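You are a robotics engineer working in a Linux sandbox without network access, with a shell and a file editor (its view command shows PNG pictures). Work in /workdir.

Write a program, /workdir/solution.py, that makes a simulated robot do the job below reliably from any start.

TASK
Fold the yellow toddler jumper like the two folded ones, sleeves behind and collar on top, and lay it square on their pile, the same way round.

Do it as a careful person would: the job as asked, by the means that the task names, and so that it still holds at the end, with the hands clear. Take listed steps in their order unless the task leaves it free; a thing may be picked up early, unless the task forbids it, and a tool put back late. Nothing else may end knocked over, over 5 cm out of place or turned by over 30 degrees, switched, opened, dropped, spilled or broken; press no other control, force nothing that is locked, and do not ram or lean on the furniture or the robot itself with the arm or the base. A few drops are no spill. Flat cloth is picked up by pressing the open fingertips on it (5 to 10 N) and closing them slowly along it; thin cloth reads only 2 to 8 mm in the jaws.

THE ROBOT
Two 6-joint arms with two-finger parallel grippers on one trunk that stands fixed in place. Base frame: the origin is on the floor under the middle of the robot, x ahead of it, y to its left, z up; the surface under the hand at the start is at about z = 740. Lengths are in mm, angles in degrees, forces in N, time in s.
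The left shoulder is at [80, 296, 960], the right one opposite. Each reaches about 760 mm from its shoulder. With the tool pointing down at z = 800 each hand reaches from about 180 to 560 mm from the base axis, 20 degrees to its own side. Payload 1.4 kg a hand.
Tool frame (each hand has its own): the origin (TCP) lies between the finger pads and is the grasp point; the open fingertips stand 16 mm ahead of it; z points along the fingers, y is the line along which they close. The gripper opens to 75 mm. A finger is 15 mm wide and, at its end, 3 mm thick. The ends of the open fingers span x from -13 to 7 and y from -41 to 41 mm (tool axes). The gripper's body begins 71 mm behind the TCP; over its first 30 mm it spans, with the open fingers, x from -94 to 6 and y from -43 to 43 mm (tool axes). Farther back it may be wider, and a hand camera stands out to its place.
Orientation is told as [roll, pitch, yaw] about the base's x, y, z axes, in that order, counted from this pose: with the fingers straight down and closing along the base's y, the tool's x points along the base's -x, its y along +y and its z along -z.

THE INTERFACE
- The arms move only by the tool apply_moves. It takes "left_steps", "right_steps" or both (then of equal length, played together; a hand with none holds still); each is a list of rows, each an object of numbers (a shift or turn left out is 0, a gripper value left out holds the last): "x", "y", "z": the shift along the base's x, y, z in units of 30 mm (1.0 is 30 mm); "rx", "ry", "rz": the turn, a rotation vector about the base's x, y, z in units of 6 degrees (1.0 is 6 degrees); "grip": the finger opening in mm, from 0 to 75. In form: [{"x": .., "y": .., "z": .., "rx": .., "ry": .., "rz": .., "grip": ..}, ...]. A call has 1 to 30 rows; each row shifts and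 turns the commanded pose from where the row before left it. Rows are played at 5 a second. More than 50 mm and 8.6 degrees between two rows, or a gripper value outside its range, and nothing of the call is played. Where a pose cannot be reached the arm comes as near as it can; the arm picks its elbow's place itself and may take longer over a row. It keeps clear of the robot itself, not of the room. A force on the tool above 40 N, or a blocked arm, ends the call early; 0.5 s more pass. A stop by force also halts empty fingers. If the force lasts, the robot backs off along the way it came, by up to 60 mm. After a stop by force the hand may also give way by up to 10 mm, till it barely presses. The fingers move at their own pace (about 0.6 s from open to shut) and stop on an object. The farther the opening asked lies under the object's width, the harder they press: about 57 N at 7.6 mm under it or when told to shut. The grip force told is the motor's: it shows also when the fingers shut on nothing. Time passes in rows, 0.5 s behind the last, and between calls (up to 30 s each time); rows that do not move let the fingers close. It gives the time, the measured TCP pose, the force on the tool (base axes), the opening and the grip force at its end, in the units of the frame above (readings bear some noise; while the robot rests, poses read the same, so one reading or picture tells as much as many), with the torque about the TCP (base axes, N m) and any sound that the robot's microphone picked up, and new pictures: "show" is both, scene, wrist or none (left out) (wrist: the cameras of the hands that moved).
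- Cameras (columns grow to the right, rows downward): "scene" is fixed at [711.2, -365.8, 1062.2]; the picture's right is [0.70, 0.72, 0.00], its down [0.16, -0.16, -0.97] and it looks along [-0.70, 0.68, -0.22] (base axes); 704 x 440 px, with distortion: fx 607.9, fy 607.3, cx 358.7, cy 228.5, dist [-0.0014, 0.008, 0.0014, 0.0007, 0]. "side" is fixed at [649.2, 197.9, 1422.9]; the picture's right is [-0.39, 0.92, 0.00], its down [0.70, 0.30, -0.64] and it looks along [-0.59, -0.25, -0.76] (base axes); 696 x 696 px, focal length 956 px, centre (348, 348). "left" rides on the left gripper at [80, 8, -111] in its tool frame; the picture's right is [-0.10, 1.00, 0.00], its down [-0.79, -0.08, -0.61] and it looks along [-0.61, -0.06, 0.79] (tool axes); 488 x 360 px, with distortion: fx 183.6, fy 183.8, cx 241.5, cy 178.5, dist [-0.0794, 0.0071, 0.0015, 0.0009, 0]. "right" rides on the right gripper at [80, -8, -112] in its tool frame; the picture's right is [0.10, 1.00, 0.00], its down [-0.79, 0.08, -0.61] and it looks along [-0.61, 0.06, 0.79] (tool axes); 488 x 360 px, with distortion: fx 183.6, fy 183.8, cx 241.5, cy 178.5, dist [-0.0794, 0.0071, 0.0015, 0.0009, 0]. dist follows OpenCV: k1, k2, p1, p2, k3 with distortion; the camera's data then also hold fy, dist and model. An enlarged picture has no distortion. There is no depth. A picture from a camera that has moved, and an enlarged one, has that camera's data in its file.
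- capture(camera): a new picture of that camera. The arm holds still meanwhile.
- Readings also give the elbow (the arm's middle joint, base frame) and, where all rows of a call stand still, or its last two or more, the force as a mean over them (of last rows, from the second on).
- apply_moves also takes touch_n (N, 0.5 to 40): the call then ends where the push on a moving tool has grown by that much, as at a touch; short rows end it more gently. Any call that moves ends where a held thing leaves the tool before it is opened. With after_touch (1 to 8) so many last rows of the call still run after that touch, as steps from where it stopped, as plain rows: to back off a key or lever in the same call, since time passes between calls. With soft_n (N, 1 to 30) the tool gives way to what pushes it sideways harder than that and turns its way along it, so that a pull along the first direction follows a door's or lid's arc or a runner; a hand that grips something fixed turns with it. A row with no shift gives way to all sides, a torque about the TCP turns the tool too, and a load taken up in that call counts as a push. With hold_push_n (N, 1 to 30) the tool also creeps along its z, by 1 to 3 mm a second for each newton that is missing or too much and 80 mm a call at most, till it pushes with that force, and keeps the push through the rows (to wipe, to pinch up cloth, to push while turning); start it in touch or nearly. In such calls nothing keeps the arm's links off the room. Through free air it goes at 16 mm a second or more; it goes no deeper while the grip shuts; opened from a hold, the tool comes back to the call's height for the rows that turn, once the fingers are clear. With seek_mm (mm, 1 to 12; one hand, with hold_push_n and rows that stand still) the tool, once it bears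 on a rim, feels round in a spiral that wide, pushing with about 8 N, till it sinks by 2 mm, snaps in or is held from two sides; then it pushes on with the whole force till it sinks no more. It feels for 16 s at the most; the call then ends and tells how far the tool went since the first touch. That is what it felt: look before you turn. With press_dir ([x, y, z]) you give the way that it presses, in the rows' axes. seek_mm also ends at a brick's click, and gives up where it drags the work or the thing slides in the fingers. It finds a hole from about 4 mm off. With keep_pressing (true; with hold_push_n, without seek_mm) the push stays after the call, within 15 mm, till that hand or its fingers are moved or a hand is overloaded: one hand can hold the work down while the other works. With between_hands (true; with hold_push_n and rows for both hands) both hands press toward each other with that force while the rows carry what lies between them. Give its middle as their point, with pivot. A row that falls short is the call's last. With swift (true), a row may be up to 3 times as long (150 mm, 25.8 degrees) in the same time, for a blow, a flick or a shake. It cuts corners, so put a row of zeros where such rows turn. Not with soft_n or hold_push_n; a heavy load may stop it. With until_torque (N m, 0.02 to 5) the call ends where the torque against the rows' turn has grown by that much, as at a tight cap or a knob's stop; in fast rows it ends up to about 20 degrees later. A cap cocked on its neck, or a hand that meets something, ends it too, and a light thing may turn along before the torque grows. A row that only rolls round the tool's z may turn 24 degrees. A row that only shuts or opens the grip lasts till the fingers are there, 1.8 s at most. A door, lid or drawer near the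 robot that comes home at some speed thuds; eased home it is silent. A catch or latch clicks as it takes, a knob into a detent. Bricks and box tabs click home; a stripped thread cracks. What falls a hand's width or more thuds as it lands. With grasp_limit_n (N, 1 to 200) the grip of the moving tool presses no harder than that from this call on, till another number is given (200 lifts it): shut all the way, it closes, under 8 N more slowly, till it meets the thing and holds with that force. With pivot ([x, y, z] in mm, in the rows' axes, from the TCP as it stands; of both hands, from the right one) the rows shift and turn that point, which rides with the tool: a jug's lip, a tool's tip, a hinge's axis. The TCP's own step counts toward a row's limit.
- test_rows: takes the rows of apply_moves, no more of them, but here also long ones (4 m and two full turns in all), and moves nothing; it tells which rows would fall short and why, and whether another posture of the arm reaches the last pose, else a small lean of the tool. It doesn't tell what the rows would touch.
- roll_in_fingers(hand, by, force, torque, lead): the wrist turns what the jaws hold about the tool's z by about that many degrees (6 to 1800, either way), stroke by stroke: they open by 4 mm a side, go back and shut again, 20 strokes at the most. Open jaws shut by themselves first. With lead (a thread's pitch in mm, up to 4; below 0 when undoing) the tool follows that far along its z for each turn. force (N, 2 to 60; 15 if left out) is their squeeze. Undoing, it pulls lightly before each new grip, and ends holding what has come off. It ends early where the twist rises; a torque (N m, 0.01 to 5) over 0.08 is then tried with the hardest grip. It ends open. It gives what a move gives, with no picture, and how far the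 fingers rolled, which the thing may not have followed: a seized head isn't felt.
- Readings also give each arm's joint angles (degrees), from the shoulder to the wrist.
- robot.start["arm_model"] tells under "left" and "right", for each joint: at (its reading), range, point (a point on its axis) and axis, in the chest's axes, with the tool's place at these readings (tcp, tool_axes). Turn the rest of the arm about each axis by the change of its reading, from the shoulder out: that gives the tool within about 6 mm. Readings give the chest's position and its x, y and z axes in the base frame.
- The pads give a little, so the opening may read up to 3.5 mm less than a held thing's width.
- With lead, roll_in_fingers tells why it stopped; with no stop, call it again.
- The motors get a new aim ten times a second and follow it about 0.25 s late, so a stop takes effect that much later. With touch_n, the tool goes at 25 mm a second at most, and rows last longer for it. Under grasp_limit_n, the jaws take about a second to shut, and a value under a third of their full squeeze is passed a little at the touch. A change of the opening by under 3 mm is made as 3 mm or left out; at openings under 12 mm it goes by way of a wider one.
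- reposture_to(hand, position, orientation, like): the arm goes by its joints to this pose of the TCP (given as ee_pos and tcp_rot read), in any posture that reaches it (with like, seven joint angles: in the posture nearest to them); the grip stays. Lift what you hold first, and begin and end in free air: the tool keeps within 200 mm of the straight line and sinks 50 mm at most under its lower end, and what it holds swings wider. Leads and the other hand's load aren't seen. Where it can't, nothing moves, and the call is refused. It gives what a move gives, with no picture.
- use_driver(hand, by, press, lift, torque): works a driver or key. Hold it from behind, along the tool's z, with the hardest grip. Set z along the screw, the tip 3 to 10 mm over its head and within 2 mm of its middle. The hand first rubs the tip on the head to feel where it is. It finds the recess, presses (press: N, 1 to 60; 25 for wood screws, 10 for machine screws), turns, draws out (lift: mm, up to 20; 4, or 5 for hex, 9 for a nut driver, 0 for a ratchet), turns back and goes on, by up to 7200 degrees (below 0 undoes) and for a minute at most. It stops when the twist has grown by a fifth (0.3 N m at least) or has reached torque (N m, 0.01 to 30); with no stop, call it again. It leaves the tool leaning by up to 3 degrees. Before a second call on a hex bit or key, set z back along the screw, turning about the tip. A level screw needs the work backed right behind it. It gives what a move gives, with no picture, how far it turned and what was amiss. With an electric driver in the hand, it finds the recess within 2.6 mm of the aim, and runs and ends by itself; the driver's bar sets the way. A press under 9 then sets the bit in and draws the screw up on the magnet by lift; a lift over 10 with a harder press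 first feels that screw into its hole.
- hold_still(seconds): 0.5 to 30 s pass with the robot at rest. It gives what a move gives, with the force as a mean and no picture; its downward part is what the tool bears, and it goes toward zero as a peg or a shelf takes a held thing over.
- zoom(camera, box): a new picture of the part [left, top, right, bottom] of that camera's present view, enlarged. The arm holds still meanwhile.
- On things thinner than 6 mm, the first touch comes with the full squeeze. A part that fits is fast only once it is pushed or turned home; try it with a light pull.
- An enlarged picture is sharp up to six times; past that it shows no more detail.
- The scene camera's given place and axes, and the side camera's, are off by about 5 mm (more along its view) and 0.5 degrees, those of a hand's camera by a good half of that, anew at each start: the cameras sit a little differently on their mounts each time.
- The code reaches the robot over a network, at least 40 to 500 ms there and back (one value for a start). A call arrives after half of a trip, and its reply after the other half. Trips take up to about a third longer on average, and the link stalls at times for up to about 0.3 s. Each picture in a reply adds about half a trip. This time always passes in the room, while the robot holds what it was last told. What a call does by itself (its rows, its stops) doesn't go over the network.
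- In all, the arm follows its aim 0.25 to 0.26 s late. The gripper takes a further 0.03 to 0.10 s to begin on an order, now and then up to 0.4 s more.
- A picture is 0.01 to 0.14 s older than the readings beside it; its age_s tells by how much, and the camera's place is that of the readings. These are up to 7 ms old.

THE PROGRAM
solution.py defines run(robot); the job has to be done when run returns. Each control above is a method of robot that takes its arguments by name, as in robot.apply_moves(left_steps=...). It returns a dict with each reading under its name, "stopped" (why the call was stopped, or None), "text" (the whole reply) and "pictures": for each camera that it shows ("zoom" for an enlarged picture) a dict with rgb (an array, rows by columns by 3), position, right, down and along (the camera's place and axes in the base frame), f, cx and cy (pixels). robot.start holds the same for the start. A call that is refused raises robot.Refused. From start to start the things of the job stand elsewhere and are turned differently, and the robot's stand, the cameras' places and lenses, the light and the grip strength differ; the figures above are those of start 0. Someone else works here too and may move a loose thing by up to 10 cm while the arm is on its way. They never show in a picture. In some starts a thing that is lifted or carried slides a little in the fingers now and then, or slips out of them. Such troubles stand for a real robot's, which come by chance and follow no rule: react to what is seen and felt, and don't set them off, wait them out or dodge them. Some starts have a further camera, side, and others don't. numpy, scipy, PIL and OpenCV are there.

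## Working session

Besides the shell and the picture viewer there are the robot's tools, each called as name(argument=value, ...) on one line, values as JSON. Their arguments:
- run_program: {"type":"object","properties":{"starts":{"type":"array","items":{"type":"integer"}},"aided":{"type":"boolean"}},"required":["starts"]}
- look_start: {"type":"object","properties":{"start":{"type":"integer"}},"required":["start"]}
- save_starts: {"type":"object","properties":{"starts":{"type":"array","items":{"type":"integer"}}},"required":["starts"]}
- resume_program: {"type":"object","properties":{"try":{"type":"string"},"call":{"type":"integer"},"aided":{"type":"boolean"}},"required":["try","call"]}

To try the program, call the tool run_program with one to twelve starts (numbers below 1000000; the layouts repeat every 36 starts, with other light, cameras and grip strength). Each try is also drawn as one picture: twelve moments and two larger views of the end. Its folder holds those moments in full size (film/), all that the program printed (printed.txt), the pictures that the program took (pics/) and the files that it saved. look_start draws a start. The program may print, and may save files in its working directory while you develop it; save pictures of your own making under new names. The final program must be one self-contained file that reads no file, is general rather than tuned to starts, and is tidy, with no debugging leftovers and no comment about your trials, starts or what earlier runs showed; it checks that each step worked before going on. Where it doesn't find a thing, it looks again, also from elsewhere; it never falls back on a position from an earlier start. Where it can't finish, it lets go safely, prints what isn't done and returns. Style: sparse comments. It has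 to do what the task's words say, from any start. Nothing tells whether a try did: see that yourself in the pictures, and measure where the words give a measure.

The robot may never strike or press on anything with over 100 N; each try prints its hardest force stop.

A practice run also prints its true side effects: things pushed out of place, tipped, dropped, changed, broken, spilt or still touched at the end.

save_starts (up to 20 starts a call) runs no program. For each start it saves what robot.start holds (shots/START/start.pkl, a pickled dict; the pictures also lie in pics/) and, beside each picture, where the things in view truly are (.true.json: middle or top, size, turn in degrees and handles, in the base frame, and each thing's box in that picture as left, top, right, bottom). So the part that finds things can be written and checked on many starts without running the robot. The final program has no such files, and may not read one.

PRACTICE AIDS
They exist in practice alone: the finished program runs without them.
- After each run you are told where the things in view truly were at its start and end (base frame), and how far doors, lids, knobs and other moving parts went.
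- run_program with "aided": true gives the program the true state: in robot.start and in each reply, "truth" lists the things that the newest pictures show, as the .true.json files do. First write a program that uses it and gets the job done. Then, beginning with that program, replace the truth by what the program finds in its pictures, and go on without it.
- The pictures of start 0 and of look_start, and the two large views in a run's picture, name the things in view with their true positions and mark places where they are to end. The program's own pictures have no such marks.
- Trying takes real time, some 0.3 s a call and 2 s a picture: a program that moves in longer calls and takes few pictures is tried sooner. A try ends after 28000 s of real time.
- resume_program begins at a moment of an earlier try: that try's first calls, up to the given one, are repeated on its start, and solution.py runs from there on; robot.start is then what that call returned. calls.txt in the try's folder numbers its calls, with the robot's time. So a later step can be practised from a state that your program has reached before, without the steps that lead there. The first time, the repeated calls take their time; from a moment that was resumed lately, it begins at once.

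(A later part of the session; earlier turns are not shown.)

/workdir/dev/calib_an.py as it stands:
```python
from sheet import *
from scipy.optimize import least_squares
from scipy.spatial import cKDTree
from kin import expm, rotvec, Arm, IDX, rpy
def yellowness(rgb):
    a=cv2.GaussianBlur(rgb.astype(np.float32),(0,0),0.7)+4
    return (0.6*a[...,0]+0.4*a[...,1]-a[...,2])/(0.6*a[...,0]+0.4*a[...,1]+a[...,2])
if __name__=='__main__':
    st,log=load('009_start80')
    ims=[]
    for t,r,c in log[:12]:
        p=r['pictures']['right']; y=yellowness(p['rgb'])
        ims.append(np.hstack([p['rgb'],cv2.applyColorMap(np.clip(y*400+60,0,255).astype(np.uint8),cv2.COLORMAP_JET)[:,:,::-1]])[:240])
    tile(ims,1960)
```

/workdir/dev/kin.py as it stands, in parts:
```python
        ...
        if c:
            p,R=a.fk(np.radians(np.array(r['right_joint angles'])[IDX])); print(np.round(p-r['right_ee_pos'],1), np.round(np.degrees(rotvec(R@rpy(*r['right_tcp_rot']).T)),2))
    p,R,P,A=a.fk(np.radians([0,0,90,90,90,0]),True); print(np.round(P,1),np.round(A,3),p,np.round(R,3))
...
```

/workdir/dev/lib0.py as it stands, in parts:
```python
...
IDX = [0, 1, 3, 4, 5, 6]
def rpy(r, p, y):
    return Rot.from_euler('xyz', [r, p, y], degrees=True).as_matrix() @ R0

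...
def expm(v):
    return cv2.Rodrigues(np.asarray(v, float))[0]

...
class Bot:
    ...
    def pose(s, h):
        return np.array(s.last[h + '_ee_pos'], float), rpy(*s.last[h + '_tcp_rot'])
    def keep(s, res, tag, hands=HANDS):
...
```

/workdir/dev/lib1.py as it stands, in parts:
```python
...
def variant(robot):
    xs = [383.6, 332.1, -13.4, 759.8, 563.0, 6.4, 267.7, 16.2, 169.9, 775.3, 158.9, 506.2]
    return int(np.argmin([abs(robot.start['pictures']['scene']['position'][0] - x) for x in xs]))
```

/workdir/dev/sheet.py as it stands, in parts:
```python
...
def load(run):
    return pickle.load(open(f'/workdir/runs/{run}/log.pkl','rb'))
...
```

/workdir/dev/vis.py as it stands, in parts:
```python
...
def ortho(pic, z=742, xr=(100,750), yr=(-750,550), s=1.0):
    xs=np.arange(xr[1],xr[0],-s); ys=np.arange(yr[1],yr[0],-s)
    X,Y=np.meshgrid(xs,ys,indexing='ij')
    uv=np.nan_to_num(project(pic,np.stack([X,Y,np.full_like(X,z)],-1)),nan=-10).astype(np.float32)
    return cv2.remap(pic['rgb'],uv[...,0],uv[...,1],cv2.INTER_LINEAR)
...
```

View /workdir/v/a.png

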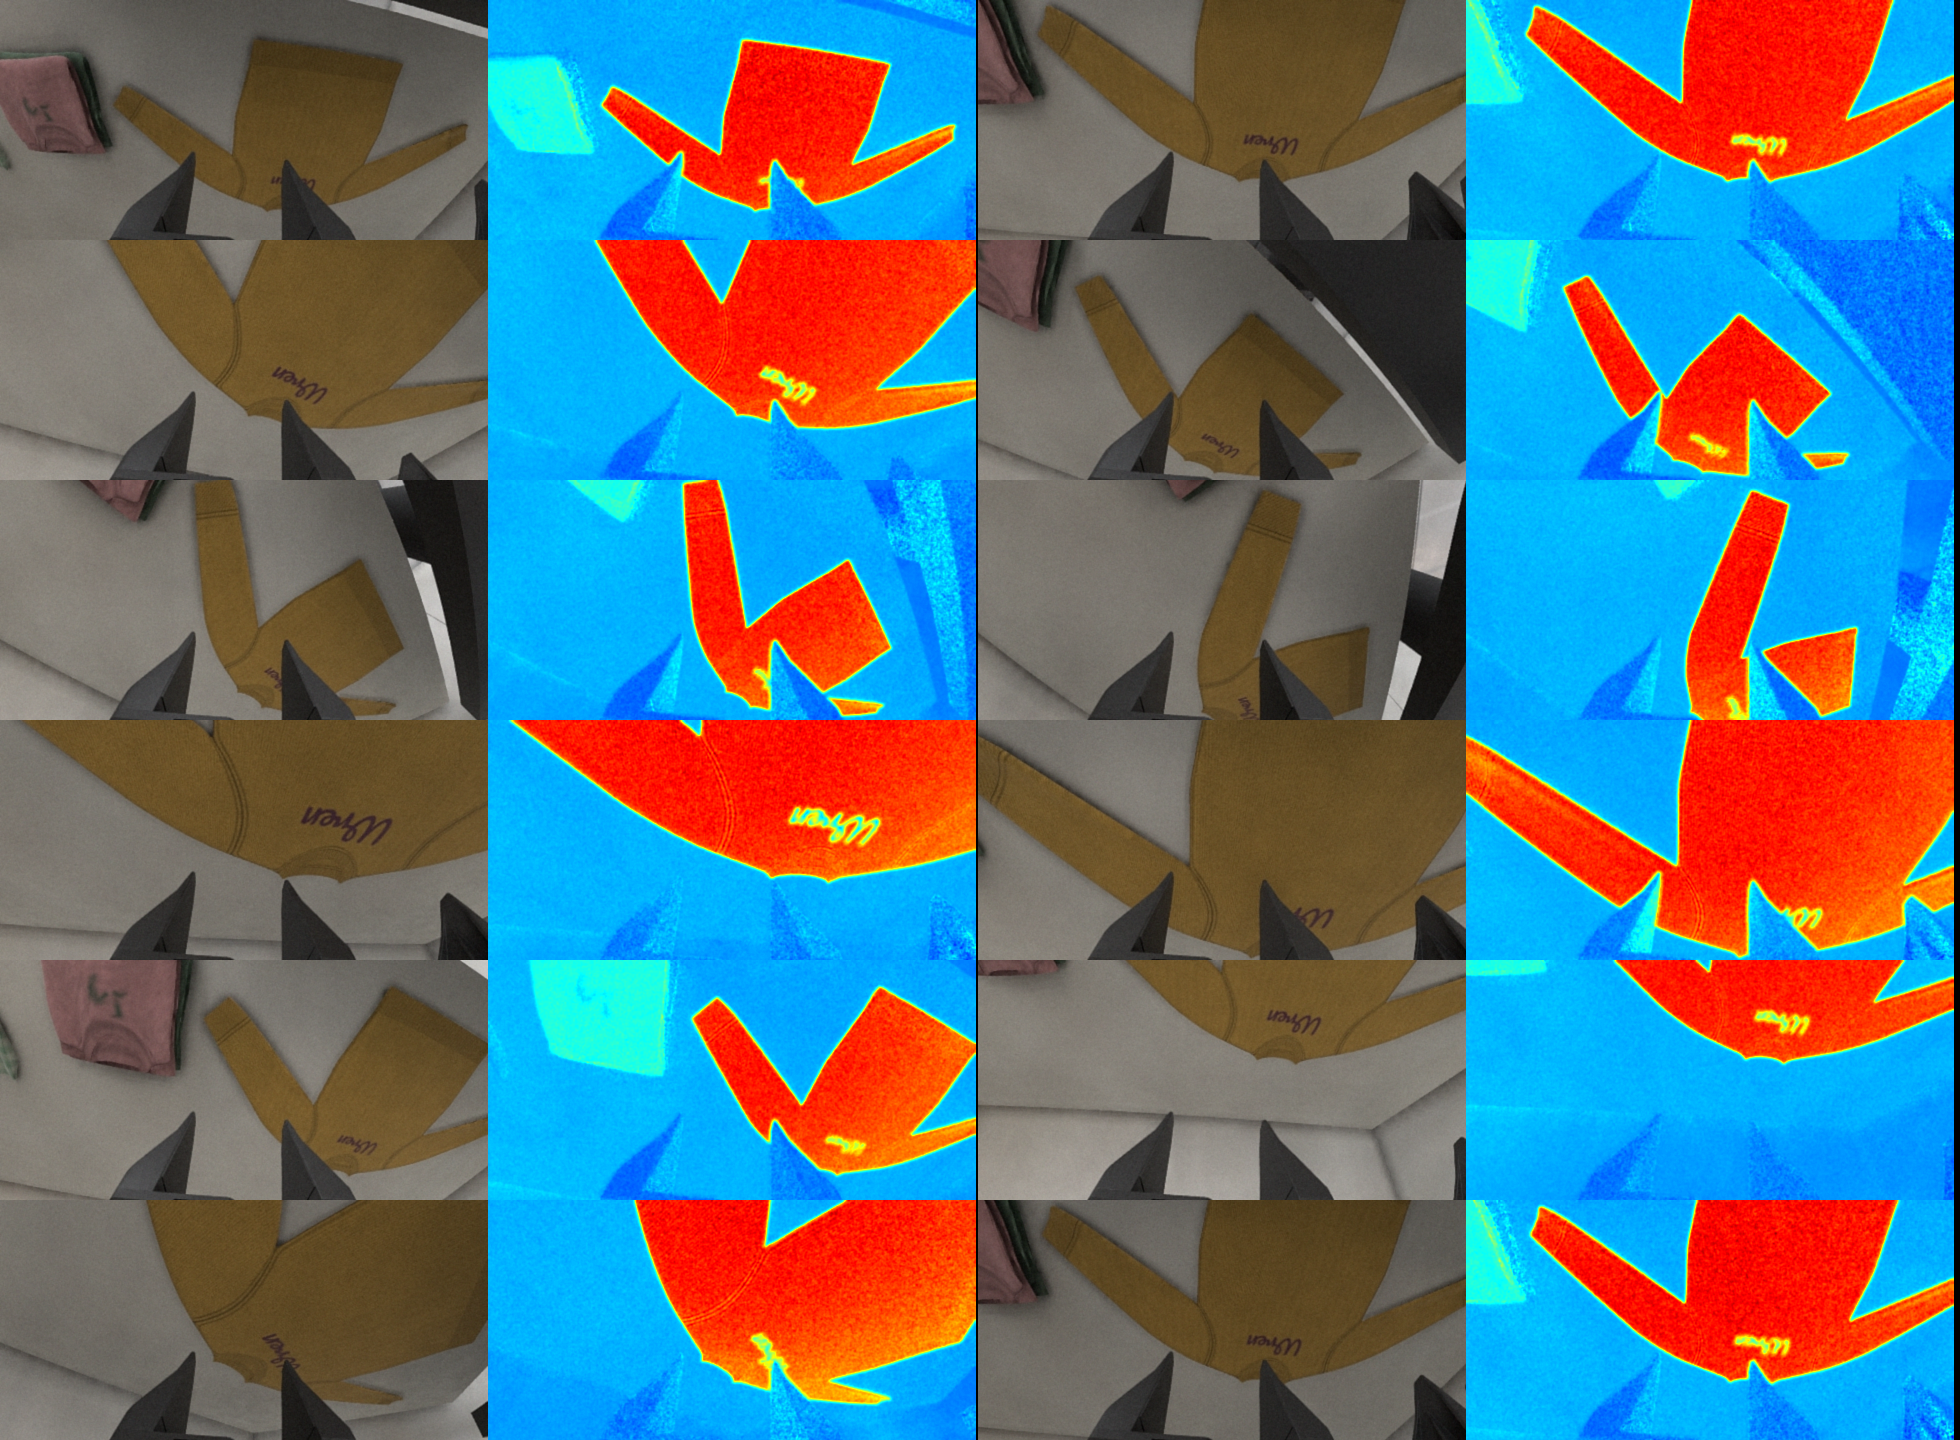

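```bash
cd /workdir/dev; cat > calib2.py <<'EOF'
from calib_an import *
from scipy import ndimage as ndi
def finger_mask(hand,shape):
    m=np.zeros(shape,np.uint8)
    polys=[[(190,144),(199,150),(200,360),(80,360),(90,235),(120,205),(160,175)],[(286,152),(278,160),(276,360),(380,360),(370,235),(330,195),(300,165)]]
    for p in polys:
        p=np.array(p)
        if hand=='left': p[:,0]=478-p[:,0]
        cv2.fillPoly(m,[p],1)
    m[232:,90:380]=1
    return m
def edge_rays(pic,hand):
    rgb=pic['rgb']; y=yellowness(rgb)
    m=(y>0.3).astype(np.uint8)
    n,lab,stt,_=cv2.connectedComponentsWithStats(m); m=np.isin(lab,[i for i in range(1,n) if stt[i,4]>300])
    m=ndi.binary_fill_holes(m).astype(np.uint8)
    a=cv2.GaussianBlur(rgb.astype(np.float32),(0,0),0.7)
    lin=0.6*a[...,0]+0.4*a[...,1]-a[...,2]
    lum=a.mean(2); ref=np.median(lum[:200][m[:200]==0])
    bad=cv2.dilate(finger_mask(hand,m.shape)|((a[...,2]<0.45*ref)&(cv2.dilate(m,np.ones((7,7)))==0)).astype(np.uint8),np.ones((9,9)))
    bad[:3]=1;bad[-3:]=1;bad[:,:3]=1;bad[:,-3:]=1
    pts=np.vstack([c[:,0] for c in cv2.findContours(m,cv2.RETR_EXTERNAL,cv2.CHAIN_APPROX_NONE)[0]])[::2]
    pts=pts[bad[pts[:,1],pts[:,0]]==0].astype(float)
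    sm=cv2.GaussianBlur(m.astype(np.float32),(0,0),2); gy,gx=np.gradient(sm)
    i=pts.astype(int); nrm=-np.c_[gx[i[:,1],i[:,0]],gy[i[:,1],i[:,0]]]; nrm/=np.linalg.norm(nrm,axis=1)[:,None]+1e-9
    t=np.linspace(-4,4,17); S=pts[:,None]+t[None,:,None]*nrm[:,None]
    prof=ndi.map_coordinates(lin,[S[...,1],S[...,0]],order=1,mode='nearest')
    hi=prof[:,:2].mean(1);lo=prof[:,-2:].mean(1)
    f=np.clip((prof-lo[:,None])/(hi-lo+1e-6)[:,None],0,1); off=np.trapezoid(f,t,axis=1)-4
    pts=pts+off[:,None]*nrm
    K=np.array([[pic['f'],0,pic['cx']],[0,pic['fy'],pic['cy']],[0,0,1]])
    u=cv2.undistortPointsIter(pts[:,None],K,pic['dist'],None,None,(3,30,1e-6))[:,0]
    return np.c_[u,np.ones(len(u))]
def cam(pic):
    u,_,v=np.linalg.svd(np.c_[pic['right'],pic['down'],pic['along']]); return pic['position'].astype(float),u@v
def ground(p,R,rays,z=743):
    d=rays@R.T; t=(z-p[2])/d[:,2]; return p[:2]+t[:,None]*d[:,:2],t
if __name__=='__main__':
    views=[]
    for s in [8,44,80,116,152,188]:
        st,log=load(f'009_start{s}')
        for k,r in enumerate([st]+[l[1] for l in log[:12]]):
            for h in ('left','right'):
                pic=r['pictures'][h]; p,R=cam(pic)
                views.append(dict(s=s,h=h,k=k,p=p,R=R,rays=edge_rays(pic,h),q=np.radians(np.array(r[h+'_joint angles'])[IDX]),tcp=np.array(r[h+'_ee_pos']),Rt=rpy(*r[h+'_tcp_rot']),d=np.zeros(6),pic=pic))
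    xr=(150,700);yr=(-450,450)
    def pose(v,d): return v['p']+d[:3],expm(np.radians(d[3:]))@v['R']
    for it in range(5):
        acc=0;cnt=0
        for v in views:
            p,R=pose(v,v['d']); pic=dict(v['pic'],position=p,right=R[:,0],down=R[:,1],along=R[:,2])
            a=cv2.GaussianBlur(pic['rgb'].astype(np.float32),(0,0),0.7); y=yellowness(pic['rgb']); m=ndi.binary_fill_holes(y>0.3)
            ok=1-cv2.dilate(finger_mask(v['h'],m.shape),np.ones((7,7)))
            o=ortho(dict(pic,rgb=np.dstack([m*ok,ok]).astype(np.float32)),743,xr,yr) if it in(0,) else None
            if o is not None: acc=acc+o[...,0];cnt=cnt+o[...,1]
        if it==0:
            T=acc/np.maximum(cnt,1); T=(T+T[:,::-1])/2>0.5
            sdf=cv2.GaussianBlur((ndi.distance_transform_edt(~T)-ndi.distance_transform_edt(T)).astype(np.float32),(0,0),1)
        S=lambda g: ndi.map_coordinates(sdf,[xr[1]-g[:,0],yr[1]-g[:,1]],order=1,mode='nearest')
        num=np.zeros_like(sdf);den=np.zeros_like(sdf)
        for v in views:
            def res(d):
                g,t=ground(*pose(v,d),v['rays']); return np.r_[S(g)*183/t,d[:3]/10,d[3:]/3]
            o=least_squares(res,v['d'],loss='soft_l1',f_scale=0.5); v['d']=o.x; v['rms']=np.median(np.abs(o.fun[:-6]))
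            g,t=ground(*pose(v,v['d']),v['rays']); e=S(g); k=(np.abs(e)<8)
            i=np.round(xr[1]-g[k,0]).astype(int).clip(0,549);j=np.round(yr[1]-g[k,1]).astype(int).clip(0,899)
            np.add.at(num,(i,j),e[k]/t[k]**2);np.add.at(den,(i,j),1/t[k]**2)
        c=cv2.GaussianBlur(num,(0,0),3)/(cv2.GaussianBlur(den,(0,0),3)+1e-9); T=(sdf-c)<0
        sdf=np.where(np.abs(sdf)<5,sdf-c,(ndi.distance_transform_edt(~T)-ndi.distance_transform_edt(T))).astype(np.float32)
        print(it,np.median([v['rms'] for v in views]))
    for v in views: v.pop('pic')
    pickle.dump((views,sdf),open('views.pkl','wb'))
    np.set_printoptions(precision=1,suppress=True,linewidth=150)
    for s in [8,44,116]:
      for h in ('left','right'):
        for v in views:
            if v['s']==s and v['h']==h and v['k'] in (0,1,2,4,5,6,7,8,9,11,12): print(s,h[0],v['k'],np.degrees(v['q']).round(),v['d'],'%.2f'%v['rms'])
    c=max(cv2.findContours((sdf<0).astype(np.uint8),cv2.RETR_EXTERNAL,cv2.CHAIN_APPROX_NONE)[0],key=len)
    print([(int(xr[1]-p[1]),int(yr[1]-p[0])) for p in cv2.approxPolyDP(c,2,True)[:,0]])
EOF
time python3 calib2.py
```

```text
0 2.0862251951556052
1 0.7615554478159061
2 0.4315652898067208
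3 0.28021527528842605
4 0.21002906410783
8 l 0 [20. 19. 89. 72. 90. 20.] [ 0.7 -5.8 -3.2  0.1  0.1  1.6] 0.17
8 l 1 [26. 16. 87. 77. 90. 25.] [ 4.6 -0.5 -4.9 -0.2  0.6  1.6] 0.15
8 l 2 [25. 39. 59. 79. 91. 25.] [ 5.7 -0.2 -4.9 -0.4  0.8  1.2] 0.14
8 l 4 [32. 12. 97. 71. 90.  2.] [ 1.  -1.  -9.1 -0.1 -0.1  1.1] 0.15
8 l 5 [ 11.  24.  81.  75.  90. -29.] [ 0.3 -1.3 -7.5 -1.2 -0.   1.1] 0.16
8 l 6 [  5.  33.  82.  66.  90. -55.] [-0.3 -1.3  0.1 -2.  -1.   0.4] 0.45
8 l 7 [22. 44. 74. 43. 97. 21.] [ 1.2  0.1 -1.2 -0.6  1.1  0.9] 0.19
8 l 8 [24. 45. 80. 55. 90. 24.] [ 7.5  0.2 -3.5 -0.3  1.   0.9] 0.16
8 l 9 [ -2.  24.  83.  73.  90. -12.] [ 8.1 -7.7 -1.5 -0.5  0.6  1.2] 0.11
8 l 11 [ 19.  36.  88.  34.  78. -29.] [-0.7 -0.2 -0.3 -0.7  1.  -1.5] 0.57
8 l 12 [24. 38. 60. 79. 91. 24.] [ 8.2 -0.3 -4.4 -0.3  1.2  1.1] 0.13
8 r 0 [29. 12. 87. 81. 90. 29.] [ 3.3  1.9 -8.2  0.9 -0.5 -0.2] 0.12
8 r 1 [26. 16. 87. 77. 90. 26.] [ 3.1  0.7 -6.7  1.1 -0.4  0.1] 0.15
8 r 2 [24. 38. 60. 78. 91. 24.] [ 2.1  0.3 -4.1  1.2 -0.4  0.2] 0.22
8 r 4 [32. 12. 97. 71. 90.  2.] [ 6.7  3.3 -6.6  1.   0.2 -0.1] 0.10
8 r 5 [ 12.  24.  81.  75.  90. -28.] [ 5.   8.2 -7.2  1.7 -0.6  0.4] 0.12
8 r 6 [  5.  33.  81.  66.  90. -55.] [ 0.2  0.4 -0.2  2.9 -1.   0.7] 0.39
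8 r 7 [22. 44. 73. 44. 97. 21.] [ 2.1  1.7 19.8  2.3  2.7  0.8] 0.52
8 r 8 [24. 44. 81. 54. 90. 24.] [ 7.6 -2.1 -4.2  1.4 -0.8 -0.8] 0.42
8 r 9 [ -2.  24.  84.  72.  90. -11.] [-0.1  2.1 -2.5  1.9 -2.  -0.4] 0.39
8 r 11 [ 19.  35.  89.  34.  78. -28.] [  1.4 -27.8 -13.5  12.5   0.1   1.3] 0.95
8 r 12 [24. 38. 61. 78. 91. 24.] [ 1.   1.4 -2.   0.8 -0.5 -0.2] 0.27
44 l 0 [30. 15. 94. 71. 90. 30.] [ 0.3 -0.7 -0.6 -0.3  0.5  1.7] 0.20
44 l 1 [26. 16. 87. 77. 90. 26.] [ 0.3 -2.3  0.2 -0.5  0.6  1.3] 0.14
44 l 2 [24. 39. 60. 78. 91. 24.] [ 1.2 -0.4 -0.2 -0.8  0.7  1. ] 0.13
44 l 4 [32. 12. 97. 71. 90.  2.] [ 0.3 -1.   0.4 -0.1  0.8  1.3] 0.14
44 l 5 [ 12.  24.  81.  75.  90. -28.] [ 0.4 -1.2 -3.1 -1.4  0.3  0.9] 0.16
44 l 6 [  5.  32.  82.  66.  90. -55.] [-1.9  0.9 -3.2 -2.3 -0.1  0.9] 0.20
44 l 7 [22. 44. 74. 44. 97. 21.] [ 0.2 -0.4  1.1 -1.1  1.4  0.4] 0.14
44 l 8 [24. 44. 81. 55. 90. 24.] [-0.2  0.4 -0.7 -0.6 -0.1  0.4] 0.17
44 l 9 [ -2.  25.  83.  73.  90. -12.] [ 3.7 -4.7  1.  -1.3  0.5  1.2] 0.11
44 l 11 [ 19.  35.  89.  34.  78. -28.] [-2.4 -2.5 -0.6 -0.6  1.3  0.7] 0.38
44 l 12 [24. 38. 60. 78. 91. 24.] [ 2.5  0.2  0.1 -0.7  0.9  1.2] 0.14
44 r 0 [33. 20. 88. 72. 90. 33.] [-0.3  1.2  1.6  0.7  0.7 -0.5] 0.14
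44 r 1 [26. 16. 88. 76. 90. 26.] [-1.4  1.7 -0.2  1.1  0.4 -0.2] 0.15
44 r 2 [24. 38. 60. 78. 91. 24.] [ 0.7  0.5  0.   1.3  0.8 -0.1] 0.13
44 r 4 [32. 12. 97. 71. 90.  2.] [-1.8  0.4 -0.2  0.6  0.4 -0.3] 0.08
44 r 5 [ 12.  24.  81.  75.  90. -28.] [ 0.9  0.4 -0.5  1.5  0.3 -0.1] 0.10
44 r 6 [  5.  33.  81.  66.  90. -55.] [-0.1  0.2 -1.   2.  -0.3  0.2] 0.11
44 r 7 [22. 44. 74. 44. 97. 21.] [-0.  -1.3  1.4  1.6  1.4  0.9] 0.15
44 r 8 [24. 44. 81. 55. 90. 24.] [ 1.5 -1.7  1.   1.4  0.6  0.4] 0.35
44 r 9 [ -2.  24.  84.  72.  90. -12.] [ 1.7  4.2  0.1  1.8 -0.3  0.1] 0.12
44 r 11 [ 19.  36.  89.  34.  78. -29.] [-1.2 -1.1 -0.   1.2  0.9  2. ] 0.38
44 r 12 [24. 38. 61. 78. 91. 24.] [ 0.   0.2  0.8  1.1  0.7 -0.5] 0.13
116 l 0 [32. 17. 91. 72. 90. 32.] [ 1.2 -0.3 -0.3  0.2 -0.2  1.6] 0.41
116 l 1 [26. 16. 87. 77. 90. 26.] [-0.1 -1.2 -1.6 -0.1 -0.5  1.4] 0.20
116 l 2 [24. 39. 59. 79. 91. 24.] [ 0.5 -2.4  0.7 -0.2 -0.3  1.4] 0.31
116 l 4 [31. 12. 96. 71. 90.  1.] [-1.4  0.3 -0.3 -1.2 -1.1  1.7] 0.66
116 l 5 [ 12.  23.  82.  74.  90. -28.] [-1.3  0.8  0.5 -3.1 -1.9 -0.6] 0.61
116 l 6 [  5.  33.  81.  66.  90. -55.] [-1.5  0.3 -1.9 -2.3 -1.4  0.3] 0.42
116 l 7 [22. 44. 74. 43. 97. 21.] [-4.  -2.4 15.5 -8.8 -4.1 -8.5] 4.05
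116 l 8 [24. 44. 81. 54. 90. 24.] [-18.   16.   28.8  -5.6  -2.6   0.7] 2.19
116 l 9 [ -2.  24.  83.  73.  90. -12.] [  8.7  48.8   6.9 -10.2   0.1   0.4] 3.74
116 l 11 [ 19.  35.  90.  34.  77. -29.] [-21.6   1.4   4.   21.6   4.3  17.8] 6.79
116 l 12 [24. 38. 60. 79. 91. 24.] [ 0.6 -1.2 -1.2 -0.  -0.6  1. ] 0.36
116 r 0 [33. 20. 88. 72. 90. 33.] [ 2.   0.2 -5.   0.2  0.6 -0.9] 0.13
116 r 1 [26. 17. 88. 76. 90. 26.] [ 3.6  1.5 -4.1  0.6  0.7 -0.8] 0.10
116 r 2 [24. 39. 59. 79. 91. 24.] [ 5.1 -0.8 -5.9  0.9  0.8 -0.3] 0.12
116 r 4 [32. 12. 98. 71. 90.  1.] [ 4.5  0.  -7.6  0.6  0.4 -0.5] 0.09
116 r 5 [ 12.  23.  81.  75.  90. -28.] [ 2.1  0.5 -9.   1.5 -0.5  0.1] 0.12
116 r 6 [  5.  33.  81.  66.  90. -55.] [-0.4  3.5 -0.4  1.5 -1.9  0.6] 0.23
116 r 7 [22. 44. 74. 44. 97. 21.] [ 1.9 -0.1 -0.7  0.7  1.3  0.1] 0.18
116 r 8 [24. 44. 81. 55. 90. 24.] [ 0.7 -1.8 -3.2  0.3  0.1  0. ] 0.36
116 r 9 [ -2.  25.  82.  73.  90. -12.] [ 2.2  4.5 -2.8  1.  -0.8 -0.3] 0.18
116 r 11 [ 19.  35.  90.  34.  78. -29.] [ 0.8 -0.7  1.4  0.7  0.8  1.5] 0.74
116 r 12 [24. 39. 59. 79. 91. 24.] [ 5.8 -0.6 -4.9  0.6  1.  -0.7] 0.13
[(353, 382), (327, 364), (322, 356), (320, 357), (322, 341), (334, 318), (347, 302), (346, 298), (350, 297), (350, 292), (360, 282), (365, 270), (369, 269), (366, 266), (372, 264), (372, 259), (388, 239), (391, 229), (395, 228), (436, 158), (425, 153), (360, 150), (315, 141), (309, 144), (300, 139), (280, 135), (246, 135), (237, 131), (234, 126), (235, -87), (238, -84), (238, -94), (235, -93), (234, -125), (238, -130), (260, -131), (260, -134), (255, -134), (265, -134), (266, -129), (267, -133), (272, -134), (274, -131), (276, -134), (293, -135), (309, -143), (305, -140), (308, -138), (357, -148), (404, -147), (406, -151), (409, -147), (435, -149), (436, -147), (424, -145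), (427, -143), (437, -145), (445, -153), (444, -156), (439, -152), (441, -157), (437, -158), (433, -152), (415, -152), (431, -153), (436, -158), (431, -166), (429, -164), (432, -159), (426, -164), (419, -179), (425, -169), (431, -167), (368, -269), (362, -272), (363, -277), (358, -278), (359, -282), (355, -283), (355, -289), (350, -291), (351, -295), (320, -347), (320, -354), (320, -350), (323, -350), (323, -357), (319, -357), (321, -361), (323, -357), (326, -364), (331, -365), (331, -368), (346, -379), (347, -384), (354, -385), (353, -382), (358, -381), (357, -384), (361, -385), (363, -380), (350, -379), (335, -365), (341, -361), (340, -366), (343, -363), (344, -369), (353, -376), (358, -375), (393, -344), (466, -273), (468, -276), (474, -264), (493, -244), (499, -244), (503, -239), (501, -236), (506, -236), (505, -231), (525, -206), (512, -230), (550, -171), (595, -60), (601, -53), (602, -58), (598, -63), (600, -64), (601, -59), (608, -56), (608, -53), (604, -54), (605, -39), (601, -42), (603, -34), (601, -35), (595, -17), (597, -11), (594, -10), (597, -8), (597, -4), (594, -4), (594, 5), (597, 5), (597, 9), (594, 10), (597, 12), (595, 18), (600, 17), (599, 26), (602, 26), (599, 31), (601, 34), (603, 28), (608, 48), (604, 49), (604, 54), (601, 57), (600, 54), (593, 65), (597, 70), (593, 68), (574, 121), (566, 132), (568, 136), (565, 136), (565, 142), (550, 172), (518, 221), (521, 226), (512, 237), (513, 234), (509, 234), (479, 265), (492, 250), (489, 250), (434, 307), (359, 377), (354, 378)]
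real	0m21.289s
user	0m19.474s
sys	0m2.549s
```

```bash
cd /workdir; ls; ls dev runs; cat dev/lib0.py dev/lib1.py
```

```text
dev
pics
runs
shots
solution.py
start0
v
dev:
calib2.py
calib_an.py
dry.py
e1.py
e2.py
e3.py
e4.py
e5.py
kin.py
lib0.py
lib1.py
sheet.py
views.pkl
vis.py

runs:
002_start1
004_start0
005_start8
006_start8
008_start116
008_start44
008_start8
008_start80
009_start116
009_start152
009_start188
009_start224
009_start260
009_start296
009_start332
009_start368
009_start404
009_start44
009_start8
009_start80
import time, pickle
_LOG = open('log.txt', 'w')
def say(*a):
    print(*a, file=_LOG, flush=True)
import numpy as np, cv2
from scipy.spatial.transform import Rotation as Rot, Slerp

R0 = np.diag([-1.0, 1.0, -1.0])
HANDS = ('left', 'right')
IDX = [0, 1, 3, 4, 5, 6]

def rpy(r, p, y):
    return Rot.from_euler('xyz', [r, p, y], degrees=True).as_matrix() @ R0

def rotvec(R):
    return Rot.from_matrix(R).as_rotvec()

def expm(v):
    return cv2.Rodrigues(np.asarray(v, float))[0]

def V(*a):
    return np.array(a, float)

class Arm:
    def __init__(s, m):
        s.q0 = np.radians(np.array(m['at'])[IDX])
        s.lim = np.radians(np.array(m['range'])[IDX])
        s.pt = np.array(m['point'])[IDX] + [0, 0, 960]
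        s.ax = np.array(m['axis'])[IDX]; s.ax /= np.linalg.norm(s.ax, axis=1)[:, None]
        s.p0 = np.array(m['tcp']) + [0, 0, 960]
        u, _, v = np.linalg.svd(np.array(m['tool_axes']).T); s.R0 = u @ v
    def fk(s, q):
        R = np.eye(3); t = np.zeros(3); P = []; A = []
        for i in range(6):
            P.append(R @ s.pt[i] + t); A.append(R @ s.ax[i])
            E = expm(s.ax[i] * (q[i] - s.q0[i]))
            t = R @ (s.pt[i] - E @ s.pt[i]) + t; R = R @ E
        return R @ s.p0 + t, R @ s.R0, np.array(P), np.array(A)
    def ik(s, p, R, q=None, margin=0.02, it=40):
        if q is None:
            q = s.q0.copy()
            b = s.pt[0]; q[0] = np.arctan2(p[1] - b[1], p[0] - b[0]) * s.ax[0][2]
            q[1:5] = np.radians([40, 90, 50, 90])
        q = np.array(q, float)
        for _ in range(it):
            pp, RR, P, A = s.fk(q)
            e = np.r_[p - pp, 200 * rotvec(R @ RR.T)]
            if np.abs(e).max() < 0.2: break
            J = np.vstack([np.cross(A, pp - P).T, 200 * A.T])
            dq = np.linalg.solve(J.T @ J + 100 * np.eye(6), J.T @ e)
            dq *= min(1, 0.4 / np.abs(dq).max())
            q = np.clip(q + dq, s.lim[:, 0] + margin, s.lim[:, 1] - margin)
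        return q, np.linalg.norm(e)


class Bot:
    def __init__(s, robot):
        s.r = robot
        s.last = robot.start
        s.arm = {h: Arm(ARM_MODEL[h]) for h in HANDS}
        s.cmd = {h: s.pose(h) for h in HANDS}
        s.log = []
        s.t0 = time.time()
        s.verbose = True
    def pose(s, h):
        return np.array(s.last[h + '_ee_pos'], float), rpy(*s.last[h + '_tcp_rot'])
    def keep(s, res, tag, hands=HANDS):
        s.last = res
        s.log.append((tag, dict(res), {h: (s.cmd[h][0].copy(), s.cmd[h][1].copy()) for h in HANDS}))
        if res['stopped'] or 'out of reach' in res['text']: print('#%d' % len(s.log), tag, (res['stopped'] or [l for l in res['text'].split('\n') if 'reach' in l][0])[:170])
        say('#%d' % len(s.log), tag, 't=%.1f' % res['clock'], 'real %.0f' % (time.time() - s.t0), res['stopped'] or '')
        for h in hands:
            p, R = s.pose(h)
            say('   ', h[0], p, res[h + '_tcp_rot'], 'err', np.round(p - s.cmd[h][0], 1), np.round(np.degrees(rotvec(R @ s.cmd[h][1].T)), 1), 'F', res[h + '_ft_force'], 'w', res[h + '_grip_width'], res[h + '_grasp_force'])
        for l in res['text'].split('\n'):
            if not l.startswith(('clock', 'left_', 'right_', 'chest', 'left joints', 'right joints', 'stopped')): say('    |', l[:300])
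        return res
    def path(s, tag='', step=30, turn=7, n=1, grip=None, **kw):
        ways = {h: kw.pop(h) for h in HANDS if h in kw}
        rows = {h + '_steps': [] for h in ways}
        for k in range(len(next(iter(ways.values())))):
            need = n
            for h in ways:
                p, R = ways[h][k][:2]
                need = max(need, np.linalg.norm(np.array(p) - s.cmd[h][0]) / step, np.degrees(np.linalg.norm(rotvec(R @ s.cmd[h][1].T))) / turn)
            m = int(np.ceil(need))
            for h in ways:
                p, R = ways[h][k][:2]
                d = (np.array(p) - s.cmd[h][0]) / m
                w = rotvec(R @ s.cmd[h][1].T) / m
                q = None
                for i in range(1, m + 1):
                    q, e = s.arm[h].ik(s.cmd[h][0] + i * d, expm(w * i) @ s.cmd[h][1], q)
                    if e > 2:
                        s.save()
                        raise RuntimeError('unreachable %s %s %s %s' % (tag, h, s.cmd[h][0] + i * d, np.degrees(q)))
                row = dict(zip(('x', 'y', 'z', 'rx', 'ry', 'rz'), map(float, [*(d / 30), *(np.degrees(w) / 6)])))
                if grip is not None: row['grip'] = grip
                rows[h + '_steps'] += [row] * m
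                s.cmd[h] = (np.array(p, float), R)
        total = len(next(iter(rows.values())))
        show = kw.pop('show', None)
        for i in range(0, total, 30):
            if show and i + 30 >= total: kw['show'] = show
            res = s.r.apply_moves(**{k: v[i:i + 30] for k, v in rows.items()}, **kw)
            s.keep(res, tag, list(ways))
            if res['stopped'] or 'out of reach' in res['text']:
                s.sync(); break
        return res
    def sync(s, hands=HANDS):
        for h in hands: s.cmd[h] = s.pose(h)
    def go(s, tag='', **kw):
        for h in HANDS:
            if h in kw: kw[h] = [kw[h]]
        return s.path(tag, **kw)
    def rows(s, tag, **kw):
        res = s.r.apply_moves(**kw)
        return s.keep(res, tag, [h for h in HANDS if h + '_steps' in kw])
    def snap(s, cam, tag='', box=None):
        res = s.r.zoom(camera=cam, box=box) if box else s.r.capture(camera=cam)
        s.log.append((tag, dict(res), None))
        return res
    def save(s):
        pickle.dump((s.r.start, s.log), open('log.pkl', 'wb'))
ARM_MODEL = {'left': {'at': [12.38, 8.33, 0.0, 91.77, 80.12, 90.19, 12.35], 'range': [[-148.0, 173.0], [-88.0, 118.0], [0.0, 0.0], [2.0, 175.0], [-88.0, 88.0], [2.0, 178.0], [-118.0, 118.0]], 'point': [[60.0, 300.0, -40.9], [79.5, 295.7, 0.0], [79.5, 295.7, 0.0], [116.9, 287.5, 261.2], [362.7, 233.5, 277.3], [401.1, 225.2, 203.2], [362.4, 233.8, 168.0]], 'axis': [[0.0, 0.0, -1.0], [0.2144, 0.9768, 0.0], [0.0, 0.0, 0.0], [0.2144, 0.9768, 0.0], [0.2144, 0.9768, 0.0], [0.9767, -0.2144, -0.0038], [0.003, -0.004, 1.0]], 'slides': [False, False, False, False, False, False, False], 'tcp': [318.0, 234.3, 37.2], 'tool_axes': [[-1.0, 0.0005, 0.003], [0.0005, 1.0, 0.004], [-0.003, 0.004, -1.0]]}, 'right': {'at': [35.68, 24.11,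 0.0, 81.82, 74.06, 90.3, 35.55], 'range': [[-148.0, 173.0], [-88.0, 118.0], [0.0, 0.0], [2.0, 175.0], [-88.0, 88.0], [2.0, 178.0], [-118.0, 118.0]], 'point': [[60.0, -300.0, -40.9], [76.2, -288.3, 0.0], [76.2, -288.3, 0.0], [163.8, -225.4, 241.0], [368.6, -78.4, 231.4], [400.7, -55.4, 157.5], [368.7, -78.6, 122.1]], 'axis': [[0.0, 0.0, 1.0], [-0.5832, 0.8123, 0.0], [0.0, 0.0, 0.0], [-0.5832, 0.8123, 0.0], [-0.5832, 0.8123, 0.0], [-0.8123, -0.5832, -0.0002], [0.0033, -0.0042, -1.0]], 'slides': [False, False, False, False, False, False, False], 'tcp': [325.1, -79.2, -9.0], 'tool_axes': [[-1.0, -0.0023, -0.0032], [-0.0022, 1.0, -0.0042], [0.0033, -0.0042, -1.0]]}}
KJ = np.array([80, 80, 80, 10, 10, 10.0]) * 1000
TIP = V(-3, 0, 16)
TABLE = 740.0

def tcp_at(tip, R):
    """TCP pose whose fingertips' lowest corner is at the height of tip."""
    low = min((R @ V(x, 0, 16))[2] for x in (-9, 5))
    c = R @ TIP
    return V(tip[0] - c[0], tip[1] - c[1], tip[2] - low), R

def loaded(b, h, pose, F):
    p, R = pose
    q, e = b.arm[h].ik(p, R)
    _, _, P, A = b.arm[h].fk(q)
    tau = np.cross(A, p + R @ TIP - P) @ np.asarray(F, float)
    return b.arm[h].fk(q + tau / KJ)[:2]

def ways(*l):
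    return {h: [d[h] for d in l] for h in l[0]}

def grip_path(b, tag, seq, **kw):
    """seq: list of ({hand: pose}, grip); one row each."""
    rows = {}
    for d, g in seq:
        for h, (p, R) in d.items():
            dd = (p - b.cmd[h][0]) / 30; w = np.degrees(rotvec(R @ b.cmd[h][1].T)) / 6
            rows.setdefault(h + '_steps', []).append(dict(zip(('x', 'y', 'z', 'rx', 'ry', 'rz', 'grip'), map(float, [*dd, *w, g]))))
            b.cmd[h] = (p, R)
    res = b.rows(tag, **rows, **kw)
    if res['stopped']: b.sync()
    return res

def pinch(b, spots, w=36, F=6, z=TABLE + 3, show=None):
    """spots: {hand: (xy, R, shift while closing)}"""
    at = lambda h, dz, k: tcp_at(V(*(spots[h][0] + k * spots[h][2]), z + dz), spots[h][1])
    seq = [({h: at(h, dz, 0) for h in spots}, w) for dz in (15, 8, 3)]
    seq += [({h: loaded(b, h, at(h, 0, 0), V(0, 0, -f * F)) for h in spots}, w) for f in (0.25, 0.6, 1)]
    grip_path(b, 'press', seq)
    seq = [({h: loaded(b, h, at(h, 0, k), V(0, 0, -F * (1 + 0.02 * k))) for h in spots}, w * (1 - k)) for k in np.linspace(0, 1, 7)[1:]]
    seq += [seq[-1]]
    grip_path(b, 'close', seq, **({'show': show} if show else {}))
    seq = [({h: loaded(b, h, at(h, dz, 1), V(0, 0, -f * F)) for h in spots}, 0) for f, dz in ((0.5, 0), (0, 0), (0, 10), (0, 25))]
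    return grip_path(b, 'raise', seq)

def both(x, y, z, pitch, yc=0, yaw=0):
    return dict(left=tcp_at(V(x, yc + y, z), rpy(0, pitch, -yaw)), right=tcp_at(V(x, yc - y, z), rpy(0, pitch, yaw)))

def variant(robot):
    xs = [383.6, 332.1, -13.4, 759.8, 563.0, 6.4, 267.7, 16.2, 169.9, 775.3, 158.9, 506.2]
    return int(np.argmin([abs(robot.start['pictures']['scene']['position'][0] - x) for x in xs]))
```

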